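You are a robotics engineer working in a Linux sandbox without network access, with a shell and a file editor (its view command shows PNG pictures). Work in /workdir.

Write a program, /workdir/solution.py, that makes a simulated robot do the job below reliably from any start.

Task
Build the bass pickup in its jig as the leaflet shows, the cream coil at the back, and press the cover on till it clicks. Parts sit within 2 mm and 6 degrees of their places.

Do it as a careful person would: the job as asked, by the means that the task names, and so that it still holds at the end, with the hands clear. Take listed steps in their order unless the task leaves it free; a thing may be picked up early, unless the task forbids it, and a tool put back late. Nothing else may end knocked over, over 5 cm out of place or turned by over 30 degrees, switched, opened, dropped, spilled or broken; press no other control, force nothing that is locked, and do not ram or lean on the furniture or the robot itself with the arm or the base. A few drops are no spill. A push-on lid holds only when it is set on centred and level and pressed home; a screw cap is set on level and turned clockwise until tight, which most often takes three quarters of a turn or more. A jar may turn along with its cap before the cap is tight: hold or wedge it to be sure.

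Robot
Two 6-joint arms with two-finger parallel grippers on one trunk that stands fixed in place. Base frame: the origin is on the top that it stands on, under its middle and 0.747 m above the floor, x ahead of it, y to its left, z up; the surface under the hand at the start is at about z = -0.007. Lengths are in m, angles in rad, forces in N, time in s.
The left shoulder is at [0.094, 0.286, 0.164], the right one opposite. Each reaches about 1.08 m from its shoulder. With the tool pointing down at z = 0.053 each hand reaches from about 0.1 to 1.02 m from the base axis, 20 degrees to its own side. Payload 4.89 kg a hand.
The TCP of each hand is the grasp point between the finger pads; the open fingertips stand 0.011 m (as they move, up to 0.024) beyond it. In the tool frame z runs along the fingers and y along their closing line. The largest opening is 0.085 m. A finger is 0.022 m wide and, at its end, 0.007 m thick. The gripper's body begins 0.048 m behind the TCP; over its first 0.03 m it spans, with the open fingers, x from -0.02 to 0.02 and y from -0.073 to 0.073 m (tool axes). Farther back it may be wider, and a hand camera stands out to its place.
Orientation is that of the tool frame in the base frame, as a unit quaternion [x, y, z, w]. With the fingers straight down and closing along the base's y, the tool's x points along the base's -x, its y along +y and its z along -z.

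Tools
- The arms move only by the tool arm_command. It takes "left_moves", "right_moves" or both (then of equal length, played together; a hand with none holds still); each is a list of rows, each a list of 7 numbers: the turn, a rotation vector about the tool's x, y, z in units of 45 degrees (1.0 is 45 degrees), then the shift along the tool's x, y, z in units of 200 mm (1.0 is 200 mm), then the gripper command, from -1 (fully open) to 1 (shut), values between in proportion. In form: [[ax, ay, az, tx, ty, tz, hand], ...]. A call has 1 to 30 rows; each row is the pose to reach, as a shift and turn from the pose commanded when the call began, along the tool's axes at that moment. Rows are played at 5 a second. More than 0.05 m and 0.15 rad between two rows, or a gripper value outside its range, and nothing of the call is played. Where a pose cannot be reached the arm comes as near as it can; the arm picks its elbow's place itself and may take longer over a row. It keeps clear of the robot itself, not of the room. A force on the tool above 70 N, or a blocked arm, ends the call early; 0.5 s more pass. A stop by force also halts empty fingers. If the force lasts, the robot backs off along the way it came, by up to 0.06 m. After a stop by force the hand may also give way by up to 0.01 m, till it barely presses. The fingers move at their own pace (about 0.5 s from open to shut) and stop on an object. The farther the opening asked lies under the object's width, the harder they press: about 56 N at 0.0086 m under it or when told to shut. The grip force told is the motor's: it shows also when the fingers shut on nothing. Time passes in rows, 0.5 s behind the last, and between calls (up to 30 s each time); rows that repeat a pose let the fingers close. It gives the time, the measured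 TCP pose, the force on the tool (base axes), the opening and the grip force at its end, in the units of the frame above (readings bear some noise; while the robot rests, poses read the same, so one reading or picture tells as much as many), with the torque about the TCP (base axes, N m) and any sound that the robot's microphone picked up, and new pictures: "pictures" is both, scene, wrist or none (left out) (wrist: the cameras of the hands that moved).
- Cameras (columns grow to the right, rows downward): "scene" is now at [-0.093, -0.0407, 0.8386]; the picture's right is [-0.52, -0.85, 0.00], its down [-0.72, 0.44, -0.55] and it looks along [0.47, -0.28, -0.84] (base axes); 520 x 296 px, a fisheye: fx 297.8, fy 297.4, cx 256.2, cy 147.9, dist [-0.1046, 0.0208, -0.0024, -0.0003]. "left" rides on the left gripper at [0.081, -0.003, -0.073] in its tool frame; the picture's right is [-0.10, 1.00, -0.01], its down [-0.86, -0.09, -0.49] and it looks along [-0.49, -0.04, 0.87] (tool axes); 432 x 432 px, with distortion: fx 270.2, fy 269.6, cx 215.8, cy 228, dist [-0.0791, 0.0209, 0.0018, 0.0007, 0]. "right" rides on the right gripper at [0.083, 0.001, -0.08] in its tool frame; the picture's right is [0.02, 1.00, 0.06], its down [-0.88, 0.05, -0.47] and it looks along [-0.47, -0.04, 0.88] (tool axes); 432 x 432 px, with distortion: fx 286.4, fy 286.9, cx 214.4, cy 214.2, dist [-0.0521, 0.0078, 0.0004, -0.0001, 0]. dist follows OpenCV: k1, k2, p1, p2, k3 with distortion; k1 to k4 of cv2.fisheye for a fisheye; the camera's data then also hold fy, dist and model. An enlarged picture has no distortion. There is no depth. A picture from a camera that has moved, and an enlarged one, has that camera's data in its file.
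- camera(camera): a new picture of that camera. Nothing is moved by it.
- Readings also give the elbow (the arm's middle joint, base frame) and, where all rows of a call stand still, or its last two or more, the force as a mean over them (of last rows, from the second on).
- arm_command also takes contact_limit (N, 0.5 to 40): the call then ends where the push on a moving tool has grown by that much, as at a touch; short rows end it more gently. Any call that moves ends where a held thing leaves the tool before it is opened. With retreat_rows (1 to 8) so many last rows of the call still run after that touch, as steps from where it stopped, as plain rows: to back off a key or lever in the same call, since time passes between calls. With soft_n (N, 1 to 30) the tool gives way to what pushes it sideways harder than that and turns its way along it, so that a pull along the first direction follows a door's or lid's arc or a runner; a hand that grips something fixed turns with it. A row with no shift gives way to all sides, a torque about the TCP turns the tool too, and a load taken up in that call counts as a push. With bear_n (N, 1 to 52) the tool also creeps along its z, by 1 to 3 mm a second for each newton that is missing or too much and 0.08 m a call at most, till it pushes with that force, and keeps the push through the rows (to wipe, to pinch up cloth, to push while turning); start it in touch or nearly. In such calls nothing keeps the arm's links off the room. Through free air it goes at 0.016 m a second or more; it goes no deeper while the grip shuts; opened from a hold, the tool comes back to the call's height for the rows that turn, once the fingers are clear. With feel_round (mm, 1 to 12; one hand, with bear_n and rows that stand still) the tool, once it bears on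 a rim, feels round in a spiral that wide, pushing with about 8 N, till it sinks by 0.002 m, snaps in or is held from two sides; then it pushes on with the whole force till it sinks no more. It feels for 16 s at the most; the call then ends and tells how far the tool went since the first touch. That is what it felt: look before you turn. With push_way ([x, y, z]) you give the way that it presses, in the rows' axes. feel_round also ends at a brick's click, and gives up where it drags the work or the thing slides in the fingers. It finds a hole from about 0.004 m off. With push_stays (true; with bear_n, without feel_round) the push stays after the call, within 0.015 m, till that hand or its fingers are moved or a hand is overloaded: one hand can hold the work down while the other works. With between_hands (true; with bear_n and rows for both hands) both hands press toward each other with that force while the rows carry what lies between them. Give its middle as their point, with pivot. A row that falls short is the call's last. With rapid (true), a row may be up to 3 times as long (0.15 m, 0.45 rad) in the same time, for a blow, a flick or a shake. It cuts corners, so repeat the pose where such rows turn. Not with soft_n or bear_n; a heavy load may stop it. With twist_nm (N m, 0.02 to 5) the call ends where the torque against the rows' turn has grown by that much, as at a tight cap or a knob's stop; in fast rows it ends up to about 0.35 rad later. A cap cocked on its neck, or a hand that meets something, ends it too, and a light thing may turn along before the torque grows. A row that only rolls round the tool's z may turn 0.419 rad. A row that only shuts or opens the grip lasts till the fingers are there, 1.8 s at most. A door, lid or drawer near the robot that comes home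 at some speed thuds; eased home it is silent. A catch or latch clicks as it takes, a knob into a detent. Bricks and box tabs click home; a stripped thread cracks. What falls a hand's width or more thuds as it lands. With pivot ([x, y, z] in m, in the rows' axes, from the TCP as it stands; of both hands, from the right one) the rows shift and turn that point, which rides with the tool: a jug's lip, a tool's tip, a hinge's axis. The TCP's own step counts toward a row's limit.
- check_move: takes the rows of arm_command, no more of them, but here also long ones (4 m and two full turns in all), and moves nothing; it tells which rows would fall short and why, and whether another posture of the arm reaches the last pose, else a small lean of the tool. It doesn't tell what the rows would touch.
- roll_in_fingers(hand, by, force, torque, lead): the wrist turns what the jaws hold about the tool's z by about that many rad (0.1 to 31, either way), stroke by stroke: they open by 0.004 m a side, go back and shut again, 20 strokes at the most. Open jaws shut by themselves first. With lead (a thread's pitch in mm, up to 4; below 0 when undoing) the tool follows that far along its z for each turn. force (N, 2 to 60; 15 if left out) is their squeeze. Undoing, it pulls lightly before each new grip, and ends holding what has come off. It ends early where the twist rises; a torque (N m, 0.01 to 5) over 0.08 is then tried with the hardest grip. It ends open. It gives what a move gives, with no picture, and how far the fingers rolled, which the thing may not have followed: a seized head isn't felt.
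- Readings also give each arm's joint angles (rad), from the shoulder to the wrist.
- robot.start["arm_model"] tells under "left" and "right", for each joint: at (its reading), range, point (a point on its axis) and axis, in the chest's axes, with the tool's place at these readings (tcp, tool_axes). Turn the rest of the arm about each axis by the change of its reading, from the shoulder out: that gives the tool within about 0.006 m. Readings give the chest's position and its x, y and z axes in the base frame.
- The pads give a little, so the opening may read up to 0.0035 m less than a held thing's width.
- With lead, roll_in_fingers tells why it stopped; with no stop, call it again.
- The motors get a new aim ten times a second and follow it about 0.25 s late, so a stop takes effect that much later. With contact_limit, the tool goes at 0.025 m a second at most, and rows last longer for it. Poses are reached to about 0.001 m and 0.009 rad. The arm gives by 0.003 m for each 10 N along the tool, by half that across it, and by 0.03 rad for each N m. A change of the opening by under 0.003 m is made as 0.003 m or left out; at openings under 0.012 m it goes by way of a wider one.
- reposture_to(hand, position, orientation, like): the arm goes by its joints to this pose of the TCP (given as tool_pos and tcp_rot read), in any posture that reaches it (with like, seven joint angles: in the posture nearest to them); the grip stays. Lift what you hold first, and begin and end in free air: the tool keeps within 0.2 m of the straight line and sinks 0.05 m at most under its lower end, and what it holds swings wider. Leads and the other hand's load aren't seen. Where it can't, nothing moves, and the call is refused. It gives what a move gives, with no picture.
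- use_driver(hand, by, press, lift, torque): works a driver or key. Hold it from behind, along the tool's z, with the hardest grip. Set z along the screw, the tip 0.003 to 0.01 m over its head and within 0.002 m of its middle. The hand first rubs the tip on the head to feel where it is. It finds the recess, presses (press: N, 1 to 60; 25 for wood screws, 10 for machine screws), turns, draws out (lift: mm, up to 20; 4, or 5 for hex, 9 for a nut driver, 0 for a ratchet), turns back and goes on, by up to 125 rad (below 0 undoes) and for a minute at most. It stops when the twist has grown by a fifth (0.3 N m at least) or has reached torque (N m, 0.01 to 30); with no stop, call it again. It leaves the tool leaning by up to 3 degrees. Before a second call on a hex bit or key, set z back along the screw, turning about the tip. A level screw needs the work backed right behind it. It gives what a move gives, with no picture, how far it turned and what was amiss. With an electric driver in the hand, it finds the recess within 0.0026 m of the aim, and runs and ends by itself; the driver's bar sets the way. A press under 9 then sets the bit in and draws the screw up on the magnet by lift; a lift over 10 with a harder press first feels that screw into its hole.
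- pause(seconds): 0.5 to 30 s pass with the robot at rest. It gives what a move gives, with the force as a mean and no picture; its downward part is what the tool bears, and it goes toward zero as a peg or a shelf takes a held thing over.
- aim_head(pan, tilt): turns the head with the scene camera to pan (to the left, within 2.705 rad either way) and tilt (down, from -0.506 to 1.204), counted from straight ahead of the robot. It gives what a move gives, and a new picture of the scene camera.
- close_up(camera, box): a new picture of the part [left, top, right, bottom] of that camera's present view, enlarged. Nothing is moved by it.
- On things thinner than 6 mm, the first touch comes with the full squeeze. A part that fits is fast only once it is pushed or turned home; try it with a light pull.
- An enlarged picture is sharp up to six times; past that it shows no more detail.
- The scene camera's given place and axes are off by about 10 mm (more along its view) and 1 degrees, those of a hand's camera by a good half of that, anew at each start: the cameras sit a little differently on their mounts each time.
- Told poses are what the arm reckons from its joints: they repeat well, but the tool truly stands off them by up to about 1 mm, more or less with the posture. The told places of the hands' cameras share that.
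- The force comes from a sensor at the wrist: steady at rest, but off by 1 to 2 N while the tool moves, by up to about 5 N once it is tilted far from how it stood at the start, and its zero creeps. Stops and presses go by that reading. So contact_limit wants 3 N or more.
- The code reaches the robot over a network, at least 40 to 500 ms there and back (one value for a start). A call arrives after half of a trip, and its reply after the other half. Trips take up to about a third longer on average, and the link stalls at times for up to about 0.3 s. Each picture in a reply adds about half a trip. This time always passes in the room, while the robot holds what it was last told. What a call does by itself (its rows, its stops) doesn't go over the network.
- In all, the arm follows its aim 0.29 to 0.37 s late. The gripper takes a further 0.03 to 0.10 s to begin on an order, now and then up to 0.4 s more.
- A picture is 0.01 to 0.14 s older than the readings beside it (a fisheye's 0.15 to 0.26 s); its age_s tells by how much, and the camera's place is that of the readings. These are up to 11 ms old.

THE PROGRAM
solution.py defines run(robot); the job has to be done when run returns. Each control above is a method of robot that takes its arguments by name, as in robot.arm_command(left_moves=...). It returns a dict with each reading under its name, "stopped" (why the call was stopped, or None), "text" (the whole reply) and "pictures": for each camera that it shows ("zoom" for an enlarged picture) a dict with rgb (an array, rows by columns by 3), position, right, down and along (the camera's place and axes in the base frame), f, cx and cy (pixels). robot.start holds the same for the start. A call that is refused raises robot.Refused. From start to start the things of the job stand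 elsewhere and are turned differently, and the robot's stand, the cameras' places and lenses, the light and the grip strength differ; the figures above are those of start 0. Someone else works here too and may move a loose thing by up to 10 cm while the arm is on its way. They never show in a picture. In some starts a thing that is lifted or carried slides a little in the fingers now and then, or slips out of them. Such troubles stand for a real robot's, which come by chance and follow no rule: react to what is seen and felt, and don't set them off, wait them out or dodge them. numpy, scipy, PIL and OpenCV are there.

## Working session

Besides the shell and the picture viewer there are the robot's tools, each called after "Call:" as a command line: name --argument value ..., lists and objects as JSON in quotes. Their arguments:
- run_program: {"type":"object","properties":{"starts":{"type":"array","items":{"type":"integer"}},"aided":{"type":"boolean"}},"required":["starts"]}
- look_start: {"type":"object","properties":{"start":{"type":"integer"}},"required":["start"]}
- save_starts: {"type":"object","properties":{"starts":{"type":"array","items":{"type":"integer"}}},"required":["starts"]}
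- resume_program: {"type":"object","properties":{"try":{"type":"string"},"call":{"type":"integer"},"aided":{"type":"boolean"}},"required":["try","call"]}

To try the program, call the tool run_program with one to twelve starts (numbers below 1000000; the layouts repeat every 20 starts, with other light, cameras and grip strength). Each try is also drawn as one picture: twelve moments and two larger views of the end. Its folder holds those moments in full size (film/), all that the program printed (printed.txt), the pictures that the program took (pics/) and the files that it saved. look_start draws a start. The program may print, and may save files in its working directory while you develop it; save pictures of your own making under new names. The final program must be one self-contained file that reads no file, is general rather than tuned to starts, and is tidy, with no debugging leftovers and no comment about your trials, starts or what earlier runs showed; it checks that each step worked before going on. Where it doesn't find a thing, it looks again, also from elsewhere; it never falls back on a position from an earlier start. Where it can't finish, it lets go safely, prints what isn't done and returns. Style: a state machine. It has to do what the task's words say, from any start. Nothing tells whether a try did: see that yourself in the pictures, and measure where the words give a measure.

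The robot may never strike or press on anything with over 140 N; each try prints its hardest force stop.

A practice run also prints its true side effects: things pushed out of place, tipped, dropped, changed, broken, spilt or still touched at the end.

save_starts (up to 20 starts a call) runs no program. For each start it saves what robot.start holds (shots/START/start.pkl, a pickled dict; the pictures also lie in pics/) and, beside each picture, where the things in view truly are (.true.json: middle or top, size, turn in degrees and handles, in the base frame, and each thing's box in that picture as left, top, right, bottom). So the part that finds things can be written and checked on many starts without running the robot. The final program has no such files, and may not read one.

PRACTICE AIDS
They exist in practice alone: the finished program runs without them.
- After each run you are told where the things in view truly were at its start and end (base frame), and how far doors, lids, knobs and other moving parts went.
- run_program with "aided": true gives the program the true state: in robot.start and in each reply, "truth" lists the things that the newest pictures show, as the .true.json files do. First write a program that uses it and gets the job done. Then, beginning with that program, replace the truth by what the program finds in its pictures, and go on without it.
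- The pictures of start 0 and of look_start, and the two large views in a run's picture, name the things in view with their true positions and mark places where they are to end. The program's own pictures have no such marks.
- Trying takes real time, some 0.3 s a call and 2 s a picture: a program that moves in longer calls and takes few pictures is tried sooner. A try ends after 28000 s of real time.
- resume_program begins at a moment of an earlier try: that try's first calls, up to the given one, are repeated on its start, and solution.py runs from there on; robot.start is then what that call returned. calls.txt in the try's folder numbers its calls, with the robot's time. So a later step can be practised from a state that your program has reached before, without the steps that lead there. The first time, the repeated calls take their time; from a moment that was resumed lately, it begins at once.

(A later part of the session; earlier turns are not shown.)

```bash
cd /workdir/dev && ls && wc -l src/*.py && grep -n "MOST_VISITS" src/*.py
```

```text
J.pkl
ba.py
ba2.py
build.py
c1.py
common.py
crops.py
ed.py
ev.sh
ev2.sh
g1.pkl
g1.py
g2.py
g3.py
geo.py
lg.sh
lib0.py
lint.py
mos.py
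o2.py
om.py
ov.py
pb0.py
pb1.py
pb2.py
pb3.py
pb4.py
pb5.py
pb6.py
pb7.py
pc.pkl
pf.npy
pg.pkl
polemarks.pkl
pr.pkl
pt.pkl
r1.py
s1.py
src
t1.py
t2.py
t3.py
t4.py
t5.py
t6.py
u1.py
u2.py
u3.py
u4.py
u5.py
u6.py
u7.py
u8.py
u9.py
v1.py
v2.py
w1.py
w2.py
w3.py
w4.py
w5.py
x1.py
x2.py
x3.py
x4.py
x5.py
  259 src/a_geo.py
  260 src/b_vision.py
  178 src/c_arm.py
  269 src/d_bench.py
  800 src/e_job.py
 1766 total
src/e_job.py:89:MOST_VISITS = 40       # of one state for one step
src/e_job.py:130:                state = state() if self.visits[state] <= MOST_VISITS else self.give_up
```

```bash
cd /workdir/dev && cat src/e_job.py
```

```text
# ---------------------------------------------------------------- measuring

def find_jig(views, middle, reach, yaws):
    """Fits a jig of nominal size, which may seem nearer or farther than it is; gives pose and agreement."""
    shape, fits = jig_shape(1.0), [(shift(*middle), 0.0)]
    for rough in scan(views, shape, FLAT, middle, reach, 1.5, yaws, 4):
        guesses = [pose @ shift(x, y) @ turn(z=yaw)
                   for pose in along_sight(rough, views[0], np.arange(-0.12, 0.121, 0.015))
                   for x, y, yaw in product(range(-6, 7, 2), range(-4, 5, 1), (-0.02, 0.02))]
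        fits.append(best_fit(views, shape, [rough] + guesses, (10, 10, 20, 0.02, 0.02, 0.1)))
    return max(fits, key=lambda fit: fit[1])


def back_side_first(views, pose):
    """Turns a jig's pose so that its red tab is at the back."""
    shape = jig_shape(1.0)

    def redness(option):
        tones = [view.tone(shape, option) for view in views]
        return sum(tone[0] - tone[1] for tone in tones if tone is not None)

    return max(pose, pose @ turn(z=PI), key=redness)


def solve_mount(sights, rough, scale):
    """From (view, fitted jig) pairs: the jig's pose, the kit's scale, the camera's correction, the miss in pixels."""
    points = np.array(list(product((-55, 0, 55), (-35, 35), (-3, 7))), float)

    def unpack(values):
        return shift(*values[:3]) @ turn(z=values[3]), scale or values[4], step_pose(values[5:])

    def misses(values):
        jig, size, correction = unpack(values)
        seen = [view.project(apply(view.camera @ inv(view.told @ correction) @ jig, points * size))
                - view.project(apply(fitted, points)) for view, fitted in sights]
        return np.r_[np.ravel(seen), values[5:] / [8, 8, 8, 0.02, 0.02, 0.02], values[4] - 1]

    start = np.r_[place(rough), heading(rough), 1, np.zeros(6)]
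    solution = least_squares(misses, least_squares(misses, start).x, loss="cauchy", x_scale="jac")
    return (*unpack(solution.x), np.median(np.abs(solution.fun)))


def alike(first, second):
    step = pose_step(inv(first) @ second)
    return norm(step[:3]) < 10 and abs(first[:3, 1] @ second[:3, 1]) > 0.85


def holds(thing, leans):
    """Tool poses in which the fingers can shut on a thing, each as (awkwardness, pose, the thing's width)."""
    frame = thing.pose
    if not thing.upright:
        frame = frame @ (inv(LYING) if thing.kind.is_pole else turn(x=-np.copysign(PI / 2, frame[2, 1])))
    long, short, top = np.abs(frame[:3, :3].T @ thing.pose[:3, :3]).round() @ thing.kind.shape.half
    if long == short:
        ways = product(np.arange(0, 2 * PI, PI / 12), [0], [short], [0])
    else:
        ways = [*product((0, PI), [0], [short], [offset for offset in range(-32, 33, 8) if abs(offset) < long + 5]),
                *product((-PI / 2, PI / 2), [0], [long], (0, -7, 7, -10, 10)),
                *product((-PI / 2, PI / 2), (-3.6 / long, 3.6 / long), [long], (-8, 8))]
    deepest = min(thing.kind.depth, 2 * top - 1.3 if thing.upright or thing.kind.is_pole else 0.65 * top)
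    for (yaw, skew, half, offset), lean, depth in product(ways, leans, {deepest, min(deepest, 4.3)}):
        over_equator = depth < deepest and half == top
        low_corner_misses = offset * lean > 0 and abs(offset) + 11 > long + short - half
        if not (over_equator or low_corner_misses):
            tips = frame @ turn(z=yaw + skew) @ shift(offset, 0, top - depth + 8 * abs(np.sin(lean))) @ turn(y=lean)
            cost = abs(offset) / 8 + 4 * (abs(lean) + (half > short)) + 2 * (skew != 0) + 1.2 * (deepest - depth)
            yield cost, tips @ DOWN @ shift(z=-fingertip(2 * half)), 2 * half


def pinched_axis(hold):
    """Which of a held part's axes runs from finger to finger."""
    return np.abs(hold[1, :3]).argmax()


def squared_hold(hold):
    """A part's pose in the tool frame once the shut fingers have centred and squared it."""
    across = hold[:3, pinched_axis(hold)]
    squaring = Rotation.align_vectors((0, np.sign(across[1]), 0), across)[0].as_matrix()
    return pose_of((hold[0, 3], 0, hold[2, 3]), squaring @ hold[:3, :3])


# ---------------------------------------------------------------- the job

SEARCH_HEIGHT = 20.0   # the jig is looked for about so far over the top, till its height is measured
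LOOK_HEIGHT = 75.0     # the first look at a part is from this far over its grasp
CARRY_HEIGHT = 46.0    # what travels stays this far over the board, or over the top that it came from
MOST_VISITS = 40       # of one state for one step
SHUFFLES = (           # where a part is offered to its seat, in turn
    (0, 0), (0, 0), (0.5, 0), (-0.5, 0), (0, 0), (0, -0.4), (0, 0.4), (0.4, -0.4),
    (0, 0), (0.9, 0), (-0.9, 0), (-0.4, -0.4), (0, 1), (0, -1), (1.4, 0), (-1.4, 0))
CALIBRATION_STATIONS = (    # the tool's yaw, roll and pitch, its offset from the jig along x and y, its distance
    (PI / 2, 0, 0, -15, 0, 130), (PI / 2, 0, 0, -15, -60, 110), (PI / 2, 0, 0, -15, 0, 65), (0, -0.5, 0, -15, 0, 90),
    (0, 0, 0, -15, -65, 100), (0, 0, 0.4, -15, 0, 80), (0, 0, 0, -15, 65, 100), (0, 0.5, 0, -15, 0, 90),
    (-PI / 2, 0, 0.5, -15, 0, 80), (-PI / 2, 0, -0.3, -15, 0, 100), (-PI / 2, 0, 0, 60, 0, 150),
    (-PI / 2, 0, 0, -55, 0, 190), (-PI / 2, 0, 0, -15, 60, 110), (-PI / 2, 0, 0, -15, 0, 65))
PRESS_PLACES = (0, -25, 25)    # along the cover, in turn
PITCH = 0.96           # of the hand that takes a lying pole to stand it up


class Job:
    """The state machine: each state is a method that returns the next one."""

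    def __init__(self, robot):
        self.robot = robot
        self.arms = [Arm(robot, "right"), Arm(robot, "left")]
        self.arm = None                # the arm that is not parked
        self.bench = None
        self.head_correction = np.eye(4)
        self.target = None             # the thing being fetched
        self.hold = None               # its pose in the tool frame
        self.gap = 0.0                 # the room between each finger and it on the way down
        self.first_view = None
        self.lifts = 0                 # how often any part was lifted
        self.offers = 0                # how often the held part was offered to its seat
        self.reviewed = False
        self.last_seen = None          # where a part went missing
        self.unswept = []              # places still to be searched with a hand camera
        self.misses = []               # sightings that a closer look did not bear out
        self.failed_grasps = []
        self.visits = Counter()

    def run(self):
        state = self.clear
        while state:
            self.visits[state] += 1
            note('STATE', state.__name__, self.step.name if self.bench and self.step else '')  # DEV
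            try:
                state = state() if self.visits[state] <= MOST_VISITS else self.give_up
            except (self.robot.Refused, ValueError):
                note('  REFUSAL', __import__('traceback').format_exc())  # DEV
                state = self.recover

    @property
    def step(self):
        return next((step for step in self.bench.steps if not step.done), None)

    @property
    def seat(self):
        return self.bench.jig @ self.step.seat

    @property
    def width(self):
        """That of the target between the fingers."""
        return 2 * self.target.kind.shape.half[pinched_axis(self.hold)]

    # ---- helpers

    def head_views(self, pan=0.0, tilt=1.1):
        """Enlarged views that together cover the top in front of the robot."""
        lens = self.robot.aim_head(pan=pan, tilt=tilt)["pictures"]["scene"]
        middles = apply(inv(camera_pose(lens)), list(product((130, 430), (300, 0, -300), [0])))
        replies = [self.robot.close_up(camera="scene", box=zoom_box(lens, middle, 370)) for middle in middles]
        return [View(reply["pictures"]["zoom"], self.head_correction) for reply in replies]

    def use(self, arm):
        """Makes this the working arm, or with None parks both."""
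        if arm is not self.arm:
            if self.arm:
                self.arm.park()
            self.arm = arm
            if arm:
                arm.swing(*place(self.bench.pose)[:2])
                if not arm.calibrated:
                    self.calibrate(self.bench.pose, self.bench.scale)
                self.bench.jig = at_height(self.bench.jig, arm.jig_height or self.bench.jig[2, 3])

    def calibrate(self, rough, scale=None):
        """Looks at the jig from many sides to learn how the arm's camera sits; gives the jig's pose and scale."""
        arm, sights = self.arm, []
        for yaw, roll, pitch, *offset in CALIBRATION_STATIONS:
            attitude = turn(z=arm.outward * yaw) @ turn(arm.outward * roll, pitch) @ DOWN
            arm.move(shift(*place(rough)) @ attitude @ shift(*np.multiply(offset, (1, arm.outward, -1))))
            view = arm.look(place(rough), 160 if sights else 240)
            pose, mark = self.sight_jig(view, rough)
            keep('sight', view, 'jig', 1.0, pose, mark)  # DEV
            if mark > 0.5:
                rough = rough if sights else at_height(levelled(pose), rough[2, 3])
                sights.append((view, pose))
        if len(sights) < 9:
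            return None
        jig, scale, correction, miss = solve_mount(sights, rough, scale)
        note('  CAL', arm.side, place(jig), heading(jig), 'scale', scale * 100, pose_step(correction) * MR, 'miss', miss)  # DEV
        if miss > 2:
            return None
        arm.correction, arm.calibrated, arm.jig_height = correction, True, jig[2, 3]
        return jig, scale

    def sight_jig(self, view, rough):
        """Where a jig of nominal size would have to be to look like the one in the view."""
        if self.bench is None:
            return find_jig([view], place(rough), 35, heading(rough) + np.array([-0.04, 0, 0.04]))
        jig, offsets = self.bench.jig, np.arange(-14, 14.1, 1.0)
        guesses = [pose @ shift(x, y) for pose in along_sight(jig, view, (-0.04, 0, 0.04))
                   for x, y in product(offsets, offsets)]
        pose, mark = best_fit([view], self.bench.assembly, [jig] + guesses, (10, 10, 10, 0.02, 0.02, 0.05))
        return along_sight(pose, view, [1 / self.bench.scale - 1])[0], mark

    def track_jig(self, screen):
        """Measures the jig anew, past a thing (pose, shape) that hides some of it; tells whether it showed."""
        bench = self.bench
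        view = self.arm.look(place(bench.jig), 150, [(screen[0], screen[1].blocks + [[-1], [1]])])
        guesses = [bench.jig @ shift(x, y) for x, y in product(range(-5, 6), repeat=2)]
        pose, mark = best_fit([view], bench.assembly, [bench.jig] + guesses, (3, 3, 0.01, 0.0002, 0.0002, 0.02), 2)
        note('  jig', pose_step(inv(bench.pose) @ pose) * MR, mark)  # DEV
        keep('jig', view, bench.assembly, bench.scale, pose, mark)  # DEV
        if mark < 0.33:
            return False
        bench.jig = at_height(levelled(pose), bench.jig[2, 3])
        return True

    def doubt(self, thing):
        """What speaks against a sighting: its place among look-alikes, and closer looks in vain."""
        x, y, _ = place(inv(self.bench.pose) @ thing.pose) / self.bench.scale
        on_leaflet = y > 205 and abs(x) < 320
        on_label = -295 < x < -170 and -118 < y < -95
        on_jig = abs(x) < 55 and abs(y) < 35
        on_robot = apart(thing.pose, FLAT) < 55 or any(apart(thing.pose, shift(*arm.base)) < 100 for arm in self.arms)
        in_vain = sum(miss.kind is thing.kind and apart(miss.pose, thing.pose) < 8 for miss in self.misses)
        return 0.3 * on_leaflet + 0.2 * on_robot + 0.1 * (on_label or on_jig) + 0.15 * in_vain

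    def catalogue(self, views):
        """Lists the parts that are still needed as the head camera shows them."""
        bench = self.bench
        needed = Counter(step.kind for step in bench.steps if not step.done)
        bench.loose = []
        for view in views:
            view.camera = view.told @ self.head_correction
            view.screens = bench.screens
        for kind in sorted(needed, key=lambda kind: -kind.shape.half.prod()):
            things = bench.sightings(views, kind, (290, 0, bench.board_top), (290, 430), 100 if kind.is_pole else 50)
            for thing in things:
                thing.mark -= self.doubt(thing)
            rank = 0
            for thing in sorted(things, key=lambda thing: -thing.mark):
                if (rank < needed[kind] + 2 * kind.is_pole and thing.mark > (0.33 if rank < needed[kind] else 0.45)
                        and not bench.is_taken(thing, bench.loose, views[0])):
                    thing.likely, rank = rank < needed[kind], rank + 1
                    bench.loose.append(thing)
                    note('  seen', kind.name, place(thing.pose), np.degrees(heading(thing.pose)), thing.upright, thing.mark)  # DEV

    def spot(self, view, kind, middle, reach):
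        """The best fit of a kind of part in an area of a hand camera's view, leaving out the other known things."""
        bench, best = self.bench, Thing(kind, shift(*middle), 0.0)
        others = [thing for thing in bench.loose if thing is not self.target and thing.likely]
        near = bench.sightings([view], kind, middle, reach, 12)
        for seen in [seen for seen in near if not bench.is_taken(seen, others, view)][:4]:
            lying = is_lying_pole(kind.shape, seen.pose)
            poses = along_sight(seen.pose, view, [0] if lying else np.arange(-0.1, 0.101, 0.01))
            guesses = [shift(x, y) @ pose for pose in poses for x, y in product(range(-2, 3), repeat=2)]
            pose, _ = best_fit([view], kind.shape, [seen.pose] + guesses, level_spread(seen.pose, 0.01 if lying else 3))
            fit = Thing(kind, pose, kind.mark(view, pose))
            if fit.mark > best.mark and kind.has_colour(view, pose) and not bench.is_taken(fit, others, view):
                best = fit
        return best

    def notice(self, view, spot):
        """Lists the part for this step if the view shows one resting near the spot; tells whether it does."""
        thing = self.spot(view, self.step.kind, place(at_height(spot, self.bench.board_top)), 75)
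        note('  swept', place(spot), place(thing.pose), thing.mark)  # DEV
        believed = thing.mark - self.doubt(thing) / 2 > SURE - 0.08
        if believed:
            self.bench.loose.append(thing)
        return believed

    def triangulate(self, thing, first, second):
        """A thing's pose from two views. If it rests on a known surface, that tells its height better than they do."""
        shape, views = thing.kind.shape, [first, second]
        if thing.askew:
            return tidied(shape, refine(views, shape, thing.pose, (1, 1, 1, 0.02, 0.02, 0.02)))
        guesses = along_sight(thing.pose, first, np.r_[0, -0.1:0.101:0.003])
        if is_lying_pole(shape, thing.pose):
            guesses.extend(thing.pose @ LYING_NUDGES)
        pose, mark = best_fit(views, shape, guesses, level_spread(thing.pose, 3))
< truncated lines 276-513 >
... < 55]
            self.target = max(in_the_way or things, key=lambda thing: thing.mark)
            return self.locate
        tries = self.visits[self.grasp]
        looks = (self.survey, 1 + tries), (self.search, 1 + tries), (self.survey, 2 + tries), (self.verify, 1)
        return next((state for state, times in looks if self.visits[state] < times), self.sweep)

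    def locate(self):
        """Takes a first close look at the target."""
        thing, bench = self.target, self.bench
        if not self.plan_grasp():
            return self.pass_over
        arm, kind = self.arm, thing.kind
        arm.width = self.width + 45
        station, _ = self.approach(thing.pose @ inv(self.hold))
        steeper = at_height(station @ shift(x=-45), station[2, 3])
        if bench.clearance(arm, steeper, arm.width) > 8 and arm.can_reach(*self.route(steeper)):
            station = steeper
        if not arm.reach(*self.route(station)):
            return self.pass_over
        self.first_view = arm.look(place(thing.pose), kind.field + 40, bench.screens)
        seen = self.spot(self.first_view, kind, place(thing.pose) - (0, 0, kind.shape.rise(thing.pose)), 25)
        note('  first', place(seen.pose) - place(thing.pose), seen.upright, seen.mark)  # DEV
        keep('first', self.first_view, kind.name, bench.scale, seen.pose, seen.mark)  # DEV
        if seen.mark < SURE - 0.05:
            self.failed_grasps.append(thing.pose @ inv(self.hold))
            return self.pass_over
        moved = apart(seen.pose, thing.pose)
        thing.pose, thing.likely = seen.pose, True
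        return self.locate if moved > 15 else self.grasp

    def pass_over(self):
        """The target is not where it seemed to be, or out of reach."""
        self.misses.append(self.target)
        self.bench.loose.remove(self.target)
        if self.arm:
            self.lift(25)
        if self.target.fallen:
            return self.search
        if self.target.mark < 0.62:
            return self.choose
        self.last_seen = self.target.pose
        return self.survey

    def grasp(self):
        """Measures the target from just over it, and takes it."""
        thing, bench = self.target, self.bench
        if not self.plan_grasp():
            return self.pass_over
        arm, kind = self.arm, thing.kind
        arm.width = self.width + 2 * self.gap + 14
        above, near = self.approach(thing.pose @ inv(self.hold))
        if not arm.reach(*self.route(above), near, stride=20):
            return self.pass_over
        view = arm.look(place(thing.pose), kind.field, bench.screens)
        pose = self.triangulate(thing, self.first_view, view)
        mark = kind.mark(view, pose)
        note('  second', place(pose), 'moved', place(pose) - place(thing.pose), 'foot', pose[2, 3] - kind.shape.rise(pose) - self.bench.board_top, 'uv', place(inv(self.bench.pose) @ pose)[:2] / self.bench.scale, mark)  # DEV
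        keep('second', view, kind.name, bench.scale, pose, mark)  # DEV
        if mark > SURE - 0.1 * thing.fallen and not bench.is_taken(Thing(kind, pose, mark)):
            thing.pose = pose
        elif not thing.fallen:
            self.failed_grasps.append(thing.pose @ inv(self.hold))
            return self.pass_over
        goal = thing.pose @ inv(self.hold)
        arm.grip(self.width + 2 * self.gap)
        arm.move(goal, stride=4, contact_limit=5)
        if norm(place(arm.pose) - place(goal)) < kind.depth / 2:
            arm.grip(self.width - kind.squeeze)
        if not self.holding():
            note('  GRASP FAILED')  # DEV
            self.failed_grasps.append(goal)
            self.let_go()
            return self.pass_over if thing.fallen else self.locate
        self.hold, self.offers, arm.clicked = squared_hold(inv(arm.pose) @ thing.pose), 0, False
        self.lifts += 1
        bench.loose.remove(thing)
        if thing.askew:
            arm.move(arm.aim @ shift(z=-kind.shape.half[2]), stride=3, contact_limit=8)
        self.lift(arm.pose[2, 3] - max(thing.pose[2, 3] - kind.shape.rise(thing.pose), bench.board_top))
        if not self.holding():
            return self.dropped
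        off_middle = abs(apply(inv(self.hold), (0, 0, fingertip(self.width)))[0])
        if self.width != 2 * kind.shape.half[1] or off_middle > 20:
            return self.set_down
        return self.carry if thing.upright else self.stand_up

    def stand_up(self):
        """Lays a lying pole on a free spot, takes it there with the hand pitched, and sets it down on its end."""
        arm, kind = self.arm, self.target.kind
        radius, _, half = kind.shape.half
        self.lift(26)
        if self.hold[0, 2] > 0:
            self.hold = self.hold @ turn(x=PI)
        lying = shift(z=radius) @ LYING
        pitched = [shift(half - 6.2, 0, 1.2) @ turn(y=angle) @ DOWN @ shift(11, 0, -fingertip(self.width))
                   for angle in np.linspace(0, PITCH, 8)]
        slant_hold = inv(pitched[-1]) @ lying
        raising = [shift(z=half + 14) @ turn(y=angle) @ inv(slant_hold) for angle in np.linspace(PI / 2, 0, 7)]
        beyond = shift(z=half - 3) @ turn(y=-0.05) @ inv(slant_hold)
        stage = self.find_stage(30, [lying @ inv(self.hold), pitched[4], pitched[-1], raising[3], beyond])
        if stage is None:
            return self.set_down
        if not self.lower_onto(stage @ lying @ inv(self.hold)):
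            return self.dropped
        stage = shift(z=np.clip((arm.pose @ self.hold)[2, 3] - radius - stage[2, 3], -0.6, 0.6)) @ stage
        arm.grip(self.width + 5)
        arm.move(*[stage @ shift(z=1) @ pose for pose in pitched])
        arm.move(stage @ shift(z=-0.3) @ pitched[-1])
        arm.grip(self.width - kind.squeeze)
        self.hold = squared_hold(inv(arm.pose) @ stage @ lying)
        if not (self.holding() and arm.move(*[stage @ pose for pose in raising], stride=10) and self.holding()):
            return self.dropped
        self.measure_hold()
        if not self.lower_onto(stage @ shift(z=half) @ inv(self.hold)):
            return self.dropped
        return self.release

    def set_down(self):
        """Puts the held part on a free spot, to be taken anew. One that lay on its side is leant over to fall flat."""
        thing, shape = self.target, self.target.kind.shape
        self.lift(40)
        goal, rests = thing.pose @ inv(self.hold), [FLAT if thing.upright else LYING]
        if not (thing.upright or thing.kind.is_pole):
            rests = [turn(x=np.copysign(roll, thing.pose[2, 1])) for roll in (0.7, 0.85)]
        for rest in rests:
            attitude = shift(z=shape.rise(rest)) @ rest @ inv(self.hold)
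            stage = self.find_stage(shape.half.max() + 12, [shift(z=4) @ attitude])
            if stage is not None:
                goal = stage @ attitude
                break
        return self.release if self.lower_onto(goal) else self.dropped

    def release(self):
        """Leaves the held part where it has been lowered."""
        thing, held = self.target, self.arm.pose @ self.hold
        thing.pose = levelled(held) @ (LYING if is_lying_pole(thing.kind.shape, held) else FLAT)
        thing.mark, thing.fallen, self.last_seen = 1.0, False, held
        self.bench.loose.append(thing)
        self.let_go()
        return self.verify if self.offers == len(SHUFFLES) else self.locate

    def carry(self):
        """Brings the held part to over its seat, and measures both there."""
        arm, kind = self.arm, self.target.kind
        over = self.tool_for_seat(kind.entry + 14)
        arm.move(at_height(over, max(over[2, 3], arm.pose[2, 3])), stride=25)
        if self.holding() and self.measure_hold() and self.track_jig((arm.pose @ self.hold, kind.shape)):
            arm.move(self.tool_for_seat(kind.entry + 7), stride=8)
            arm.move(self.tool_for_seat(kind.entry + 3), stride=3, contact_limit=5)
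            return self.insert if self.holding() else self.dropped
        return self.set_down if self.holding() else self.dropped

    def insert(self):
        """Lowers the held part into its seat by touch. Where it stops short, it is offered a little aside next."""
        arm, kind = self.arm, self.target.kind
        shuffle = SHUFFLES[self.offers]
        self.offers += 1
        if arm.move(self.tool_for_seat(kind.entry + 1.5, shuffle), stride=3, contact_limit=6):
            lowest = max(0, kind.depth - kind.proud) - 0.5    # the fingertips let it go no deeper
            arm.move(self.tool_for_seat(lowest, shuffle), stride=2, contact_limit=kind.push)
        short = (arm.pose @ self.hold)[2, 3] - self.seat[2, 3]
        note('  inserted', place(inv(self.seat) @ arm.pose @ self.hold), 'REFUSED' * int(short > kind.guided))  # DEV
        if short < kind.guided or (kind.snaps and arm.clicked) or not self.holding():
            self.let_go()
            return self.verify
        late = kind.entry * self.bench.scale - short
        if -6 < late < -0.9 or 2 < late < 4:
            self.correct_hold(late)
        raised = shift(z=max(late, 0) + 4) @ arm.aim
        arm.move(raised, raised @ turn(z=0.025 * (-1) ** self.offers), stride=5)    # so that the wrist settles anew
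        if not self.holding():
            return self.dropped
        if self.offers == len(SHUFFLES):
            return self.set_down
        return self.carry if late < -0.9 or self.offers % 4 == 0 else self.insert

    def verify(self):
        """Looks whether a part sits in the seat."""
        self.use(self.arm or self.arms[0])
        arm, kind = self.arm, self.step.kind
        station = self.facing(self.seat, shift(z=kind.shape.half[2] + 48) @ DOWN)
        arm.move(at_height(station, max(station[2, 3], self.bench.board_top + 75)))
        arm.grip(WIDE_OPEN)
        self.track_jig((self.seat, kind.shape))
        seat = self.seat
        view = arm.look(place(seat) + (0, 0, kind.shape.half[2]), kind.field, self.bench.screens)
        if kind.is_pole:
            guesses, spread = [seat @ shift(z=z) for z in np.arange(0, 14, 0.5)], (0.1, 0.1, 5, 0.003, 0.003, 0.003)
        else:
            guesses = [seat @ shift(z=z) @ turn(y=angle) for z, angle in product(range(7), np.r_[0, -0.09:0.1:0.03])]
            spread = (0.5, 0.5, 3, 0.01, 0.03, 0.02)
        pose, mark = best_fit([view], kind.shape, guesses, spread, prior=seat)
        miss = pose_step(inv(seat) @ pose)
        note('  VERIFY', self.step.name, miss * MR, mark, kind.has_colour(view, pose))  # DEV
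        keep('verify', view, kind.name, self.bench.scale, pose, mark)  # DEV
        shown = mark > SURE and kind.has_colour(view, pose)
        home = shown and norm(miss[:2]) < 1.5 and abs(miss[2]) < 1 and norm(miss[3:]) < 0.03
        self.target = Thing(kind, pose if home else seat, 1.0, likely=shown)
        return self.accept if home and not kind.snaps else self.press

    def press(self):
        """Feels with the shut fingers how high the part stands and pushes it home, the cover till it clicks."""
        arm, kind, turns = self.arm, self.step.kind, self.visits[self.press]
        along = PRESS_PLACES[(turns - 1) % len(PRESS_PLACES)] if kind.snaps else 0
        tool = self.facing(self.seat @ shift(along, 0, kind.shape.half[2]), DOWN @ shift(z=-fingertip(0)))
        arm.grip(0)
        arm.move(shift(z=kind.entry + 4) @ tool, stride=15)
        height = self.feel(tool)
        for force in (25, 40, 52) if kind.snaps else (12, 25):
            if (-2.2 if kind.snaps else 1) < height < kind.guided + 0.5 and (self.target.likely or not kind.is_pole):
                arm.command([arm.aim] * 12, bear_n=force)
                arm.aim = shift(z=-0.4 * force) @ arm.pose    # the arm has given way by about so much
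                arm.move(shift(z=6) @ arm.pose, stride=4)
                height = self.feel(tool)
            if kind.snaps and arm.clicked:
                break
        note('  PRESSED', height, arm.clicked)  # DEV
        arm.move(shift(z=20) @ arm.aim, stride=10)
        self.lift(25)
        if kind.snaps and arm.clicked:
            return self.accept
        if height < -2.2:
            return self.survey
        if kind.snaps and height < (kind.guided if turns % len(PRESS_PLACES) else 1.2):
            return self.press if turns < 3 * len(PRESS_PLACES) else self.give_up
        self.last_seen = self.seat
        return self.accept if height < 1.2 else self.search

    def accept(self):
        """Ticks the step off and notes how its part sits."""
        step = self.step
        miss = pose_step(inv(self.seat) @ self.target.pose)
        step.offset = step.offset @ shift(*np.clip(miss[:2] / 2, -0.3, 0.3)) @ turn(z=np.clip(miss[5], -0.01, 0.01))
        step.done = True
        self.bench.refresh()
        self.visits.clear()
        self.last_seen = self.bench.jig
        return self.review if self.step and self.step.kind.snaps and not self.reviewed else self.choose

    def review(self):
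        """Looks whether all poles still sit in their holes, before the cover goes on."""
        arm, bench = self.arm, self.bench
        self.reviewed = True
        arm.move(self.facing(bench.jig, shift(z=90) @ DOWN @ shift(-25)))
        arm.grip(WIDE_OPEN)
        view = arm.look(place(bench.jig) + (0, 0, 24), 100)
        tones = {step: view.tone(step.kind.shape, bench.jig @ step.seat) for step in bench.steps if step.kind.is_pole}
        warmths = {step: tone[0] - tone[2] for step, tone in tones.items() if tone is not None}
        for step, warmth in warmths.items():    # an empty hole shows copper or brass
            like_the_rest = warmth < np.median(list(warmths.values())) + 0.19
            step.done = like_the_rest and step.kind.has_colour(view, bench.jig @ step.seat)
            note('  review', step.done, tones[step] - view.brightness, 'MISSING' * (not step.done))  # DEV
        bench.refresh()
        return self.choose

    def dropped(self):
        """The part has left the fingers."""
        self.last_seen = self.arm.pose @ self.hold
        self.let_go()
        return self.search

    def recover(self):
        """A call was refused or a fit broke down: frees the hand and takes stock anew."""
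        if self.bench is None:
            return self.find_bench
        return self.set_down if self.arm and self.holding() else self.survey

    def finish(self):
        self.withdraw()
        print("The pickup is built and its cover has clicked home.")

    def give_up(self):
        """Puts down what is held, clears the hand and tells what is left."""
        with suppress(self.robot.Refused, ValueError):
            if self.arm and self.holding():
                self.set_down()
                self.let_go()
            self.withdraw()
        if self.bench:
            print("Not done:", ", ".join(step.name for step in self.bench.steps if not step.done))
        else:
            print("Nothing is done: the jig was not found.")


def run(robot):
    robot = Counting(robot)  # DEV
    Job(robot).run()
```

```bash
cd /workdir/dev && sed -n 274,516p src/e_job.py
```

```text
            guesses.extend(thing.pose @ LYING_NUDGES)
        pose, mark = best_fit(views, shape, guesses, level_spread(thing.pose, 3))
        rested = self.bench.settle(shape, pose, place(first.camera))
        rested = refine(views, shape, rested, level_spread(rested, 0.01))
        note('  tri', pose[2, 3] - rested[2, 3], mark, agreement(views, shape, rested))  # DEV
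        if abs(rested[2, 3] - pose[2, 3]) < 1.8 or agreement(views, shape, rested) > mark - 0.03:
            pose = rested
        if not thing.kind.is_pole:
            tilts = [guess @ turn(y=angle) for guess in along_sight(pose, first, np.r_[0, -0.06:0.061:0.004])
                     for angle in np.r_[0, -0.5:0.51:0.02]]
            tilted, tilted_mark = best_fit(views, shape, tilts, (3, 3, 3, 0.05, 0.1, 0.1))
            if tilted_mark > mark + 0.08 and norm(tilted[2, :3] - pose[2, :3]) > 0.07:
                note('  TILTED', pose_step(inv(pose) @ tilted) * MR, tilted_mark)  # DEV
                pose = tilted
        return refine([second], shape, pose, level_spread(pose, 0.01))

    def grasps(self, arm, leans):
        """Ways to take the target, as (cost, tool pose, gap), the best first."""
        thing, options = self.target, []
        for (cost, pose, width), gap in product(holds(thing, leans), (5, 2.5)):
            if arm.may_reach(pose) and width + 2 * gap < WIDE_OPEN - 2:
                room = self.bench.clearance(arm, pose, width + 2 * gap, thing)
                cost += (max(0, 6 - room) + 3 * max(0, 2 - room) + 1.2 * (5 - gap) + 0.2 * abs(arm.roll(pose))
                         + 3 * sum(alike(pose, failed) for failed in self.failed_grasps))
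                options.append((cost, pose, gap))
        return sorted(options, key=lambda option: option[0])

    def plan_grasp(self):
        """Picks an arm and a hold for the target that are within reach; tells whether there is one."""
        for leans, dearest in (((0,), 12), ((0, -0.3, 0.3, -0.55, 0.55), 40)):
            for arm in sorted(self.arms, key=lambda arm: arm is not self.arm):
                refused = []
                for cost, pose, gap in self.grasps(arm, leans):
                    if cost > dearest or any(norm(pose_step(inv(pose) @ other)[3:]) < 0.24 for other in refused):
                        continue
                    self.use(arm)
                    above, near = self.approach(pose)
                    if arm.calibrated and arm.can_reach(*self.route(above), near, pose):
                        self.hold, self.gap = inv(pose) @ self.target.pose, gap
                        note('  plan', arm.side, 'cost', cost, 'gap', gap, 'yaw', np.degrees(heading(pose)), 'lean', pose[2, 0], 'refused', len(refused))  # DEV
                        return True
                    refused.append(pose)
        return False

    def approach(self, grasp):
        """The two poses by which the hand comes to a grasp."""
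        near = grasp @ shift(z=-self.target.kind.depth - 22)
        return at_height(near, grasp[2, 3] + LOOK_HEIGHT), near

    def overlook(self, spot, aside=0, roll=0):
        """A wide view of a place on the board, from a hand that stands so far aside; None if it can't get there."""
        arm = self.arm
        arm.width = WIDE_OPEN
        for lean in (0, -0.45):
            stations = [at_height(levelled(spot), self.bench.board_top) @ turn(z=yaw) @ turn(y=lean) @ DOWN
                        @ shift(-30, aside, -150) for yaw in np.arange(0, 2 * PI, PI / 3)]
            for station in sorted(stations, key=lambda pose: abs(arm.roll(pose) - roll)):
                if (arm.may_reach(station) and self.bench.clearance(arm, station, WIDE_OPEN) > 15
                        and arm.can_reach(*self.route(station)) and arm.reach(*self.route(station))):
                    return arm.look((*place(spot)[:2], self.bench.board_top + 15), 210, self.bench.screens)
        return None

    def route(self, goal):
        """Waypoints to a pose, by way of the jig when that is no great detour."""
        hub = at_height(self.bench.pose, max(goal[2, 3], self.arm.pose[2, 3]))
        if min(apart(self.arm.pose, hub), apart(hub, goal), apart(self.arm.pose, goal)) < 100:
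            return [goal]
        return [pose_of(place(hub), DOWN), goal]

    def lift(self, below):
        """Raises the tool till what reaches so far below it may travel."""
        return self.arm.rise_to(self.bench.board_top + CARRY_HEIGHT + below, stride=15)

    def holding(self):
        return self.hold is not None and self.arm.width < self.width and abs(self.arm.opening - self.width) < 3

    def measure_hold(self):
        """Measures how the target sits in the fingers; tells whether it showed."""
        arm, kind = self.arm, self.target.kind
        held = arm.pose @ self.hold
        view = arm.look(place(held), kind.field)
        still = refine([view], kind.shape, held, (0.3, 0.3, 0.05, 0.002, 0.003, 0.005))
        still_mark = agreement([view], kind.shape, still)
        pinch = arm.pose @ shift(z=fingertip(self.width) - kind.depth / 2)
        slid = [pinch @ shift(x, 0, z) @ turn(y=angle) @ inv(pinch) @ held
                for x, z, angle in product(range(-10, 11), range(-4, 9), np.arange(-0.3, 0.31, 0.03))]
        pose, mark = best_fit([view], kind.shape, [held] + slid, (1.5, 0.3, 1.5, 0.004, 0.04, 0.005), prior=held)
        note('  hold still', pose_step(inv(held) @ still) * MR, still_mark, 'free', pose_step(inv(held) @ pose) * MR, mark)  # DEV
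        slide = pose_step(inv(still) @ pose)
        if mark < still_mark + (0.15 if norm(slide[:3]) < 1.8 and abs(slide[4]) < 0.03 else 0.07):
            pose = still @ shift((inv(still) @ held)[0, 3] / 2)    # one view tells lengthwise no better than the grasp
        else:  # DEV
            note('  SLID')  # DEV
        keep('hold', view, kind.name, self.bench.scale, pose, mark)  # DEV
        self.hold = inv(arm.pose) @ pose
        return mark > 0.45

    def correct_hold(self, higher):
        """A touch has shown the held part to be so much higher than it looked: it is nearer along the line of sight."""
        arm = self.arm
        held = arm.pose @ self.hold
        sight = place(arm.pose @ arm.mount @ arm.correction) - place(held)
        note('  CORRECTED', higher)  # DEV
        self.hold = inv(arm.pose) @ shift(*sight * 0.8 * higher / sight[2]) @ held

    def facing(self, frame, tool):
        """A tool pose given in a frame that may be turned end for end, whichever suits the wrist."""
        return min((frame @ turn(z=yaw) @ tool for yaw in (0, PI)), key=lambda pose: abs(self.arm.roll(pose)))

    def tool_for_seat(self, height, shuffle=(0, 0)):
        """The aim that holds the target so high over its seat. A turn finer than the arm can make is left out."""
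        arm = self.arm
        goal = self.facing(self.seat @ shift(*shuffle, height), inv(self.hold))
        if norm(pose_step(inv(arm.pose) @ goal)[3:]) > 0.01:
            return goal
        foot = apply(self.hold, (0, 0, -self.step.kind.shape.half[2]))
        return pose_of(apply(goal, foot) - arm.pose[:3, :3] @ foot, arm.aim)

    def let_go(self):
        self.arm.grip(self.width + 7)
        self.arm.move(self.arm.aim @ shift(z=-20), stride=8)
        self.lift(25)

    def feel(self, tool):
        """Lowers the hand till it touches; gives its height over this pose."""
        self.arm.move(shift(z=-3.5) @ tool, stride=2, contact_limit=4)
        note('  felt', self.arm.pose[2, 3] - tool[2, 3])  # DEV
        return self.arm.pose[2, 3] - tool[2, 3]

    def withdraw(self):
        if self.arm:
            self.arm.rise_to(PARK_HEIGHT - 100)
            self.arm.grip(WIDE_OPEN)

    def find_stage(self, radius, attitudes):
        """A free spot on the board where the hand can take these poses, given from the spot; None without one."""
        arm, bench, asked = self.arm, self.bench, 0
        spots = bench.free_spots(radius)
        for spot in sorted(spots, key=lambda spot: apart(spot, arm.pose) + 0.5 * apart(spot, bench.pose)):
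            stages = [spot @ turn(z=yaw) for yaw in np.arange(0, 2 * PI, PI / 6)]
            for stage in sorted(stages, key=lambda stage: abs(arm.roll(stage @ attitudes[0]))):
                poses = [stage @ attitude for attitude in attitudes]
                if all(arm.may_reach(pose) and bench.clearance(arm, pose, self.width + 8) > 2 for pose in poses):
                    if arm.can_reach(*self.route(at_height(poses[0], arm.pose[2, 3])), *poses):
                        note('  stage', place(stage), np.degrees(heading(stage)), asked)  # DEV
                        return stage
                    asked += 1
                    if asked > 60:
                        return None
        return None

    def lower_onto(self, goal):
        """Carries the held part over to a tool pose and lowers it till it touches; tells whether it is still held."""
        arm = self.arm
        if arm.reach(*self.route(at_height(goal, max(arm.pose[2, 3], goal[2, 3] + 8))), stride=25):
            if arm.move(shift(z=5) @ goal, stride=5, contact_limit=8):
                arm.move(shift(z=-3) @ goal, stride=1.5, contact_limit=3)
        return self.holding()

    # ---- states

    def clear(self):
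        """Swings both arms out of the head camera's view."""
        for arm in self.arms:
            arm.park()
        return self.find_bench

    def find_bench(self):
        """Finds the jig with the head camera, then measures it and both cameras' errors."""
        self.use(None)
        again = self.visits[self.find_bench] - 1
        views = self.head_views(0.2 * np.sin(2 * again), 1.1 - 0.02 * again)
        rough, mark = find_jig(views, np.array([300, 0, SEARCH_HEIGHT]), (280, 400), np.arange(0, PI, 0.06))
        note('  rough', place(rough), heading(rough), mark)  # DEV
        if mark < 0.6:
            return self.find_bench
        rough = back_side_first(views, rough)
        self.arm = self.arms[again % 2]
        self.arm.swing(*place(rough)[:2])
        share = (SEARCH_HEIGHT - rough[2, 3]) / (rough[2, 3] - views[0].camera[2, 3])
        measured = self.calibrate(levelled(along_sight(rough, views[0], [share])[0]))
        if measured is None:
            return self.find_bench
        self.bench = Bench(*measured)
        self.last_seen = self.bench.pose
        seeming = along_sight(rough, views[0], [self.bench.scale - 1])[0]
        self.head_correction = inv(views[0].told) @ self.bench.pose @ inv(seeming) @ views[0].told
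        note('  head', pose_step(self.head_correction) * MR)  # DEV
        self.catalogue(views)
        return self.choose

    def survey(self):
        """Looks over the whole top anew with the head camera."""
        self.use(None)
        again = self.visits[self.survey] - 1
        self.catalogue(self.head_views(0.1 * np.sin(2 * again)))
        return self.choose

    def search(self):
        """Looks from two sides for a part that has fallen or sits badly, however it may lie."""
        self.use(self.arm or self.arms[0])
        bench, kind = self.bench, self.step.kind
        roll = 1.5 * np.sin(2 * self.visits[self.search] - 2)
        views = [view for view in (self.overlook(self.last_seen, aside, roll) for aside in (-45, 45)) if view]
        things = bench.fallen(views, kind, place(at_height(self.last_seen, bench.board_top + 22)), 70)
        thing = max(things, key=lambda thing: thing.mark - self.doubt(thing) / 5, default=Thing(kind, self.seat, 0))
        note('  FALLEN', place(inv(bench.jig) @ thing.pose), (inv(bench.jig) @ thing.pose)[:3, 2], thing.mark)  # DEV
        [keep('fallen', view, kind.name, bench.scale, thing.pose, thing.mark) for view in views]  # DEV
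        any_lost = self.lifts > sum(step.done for step in bench.steps)
        if thing.mark - self.doubt(thing) / 5 < SURE + (-0.08 if any_lost else 0.07):
            if any(self.notice(view, self.last_seen) for view in views):
                return self.choose
            may_be_seated = apart(self.last_seen, self.seat) < 20 and not self.visits[self.verify]
            return self.verify if may_be_seated else self.survey
        if norm(place(thing.pose) - place(self.seat)) < 2 and self.visits[self.press] < self.visits[self.grasp]:
            return self.verify
        self.target, self.first_view, self.last_seen = thing, views[0], thing.pose
        bench.loose.append(thing)
        return self.grasp

    def sweep(self):
        """Searches the whole top with a hand camera, beginning where the part was last seen."""
        self.use(self.arm or self.arms[0])
        if self.visits[self.sweep] == 1:
            spots = [shift(x, y) for x, y in product(range(60, 541, 120), range(-360, 361, 120))]
            self.unswept = sorted(spots, key=lambda spot: apart(spot, self.last_seen))
        while self.unswept:
            spot = self.unswept.pop(0)
            view = self.overlook(spot)
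            if view and self.notice(view, spot):
                return self.choose
        return self.give_up

    def choose(self):
        """Picks the part for the next step; one that lies in the way on the jig comes first."""
        if self.step is None:
            return self.finish
        things = [thing for thing in self.bench.loose if thing.kind is self.step.kind]
        if things:
            in_the_way = [thing for thing in things if thing.likely and apart(thing.pose, self.bench.jig) < 55]
            self.target = max(in_the_way or things, key=lambda thing: thing.mark)
            return self.locate
        tries = self.visits[self.grasp]
```

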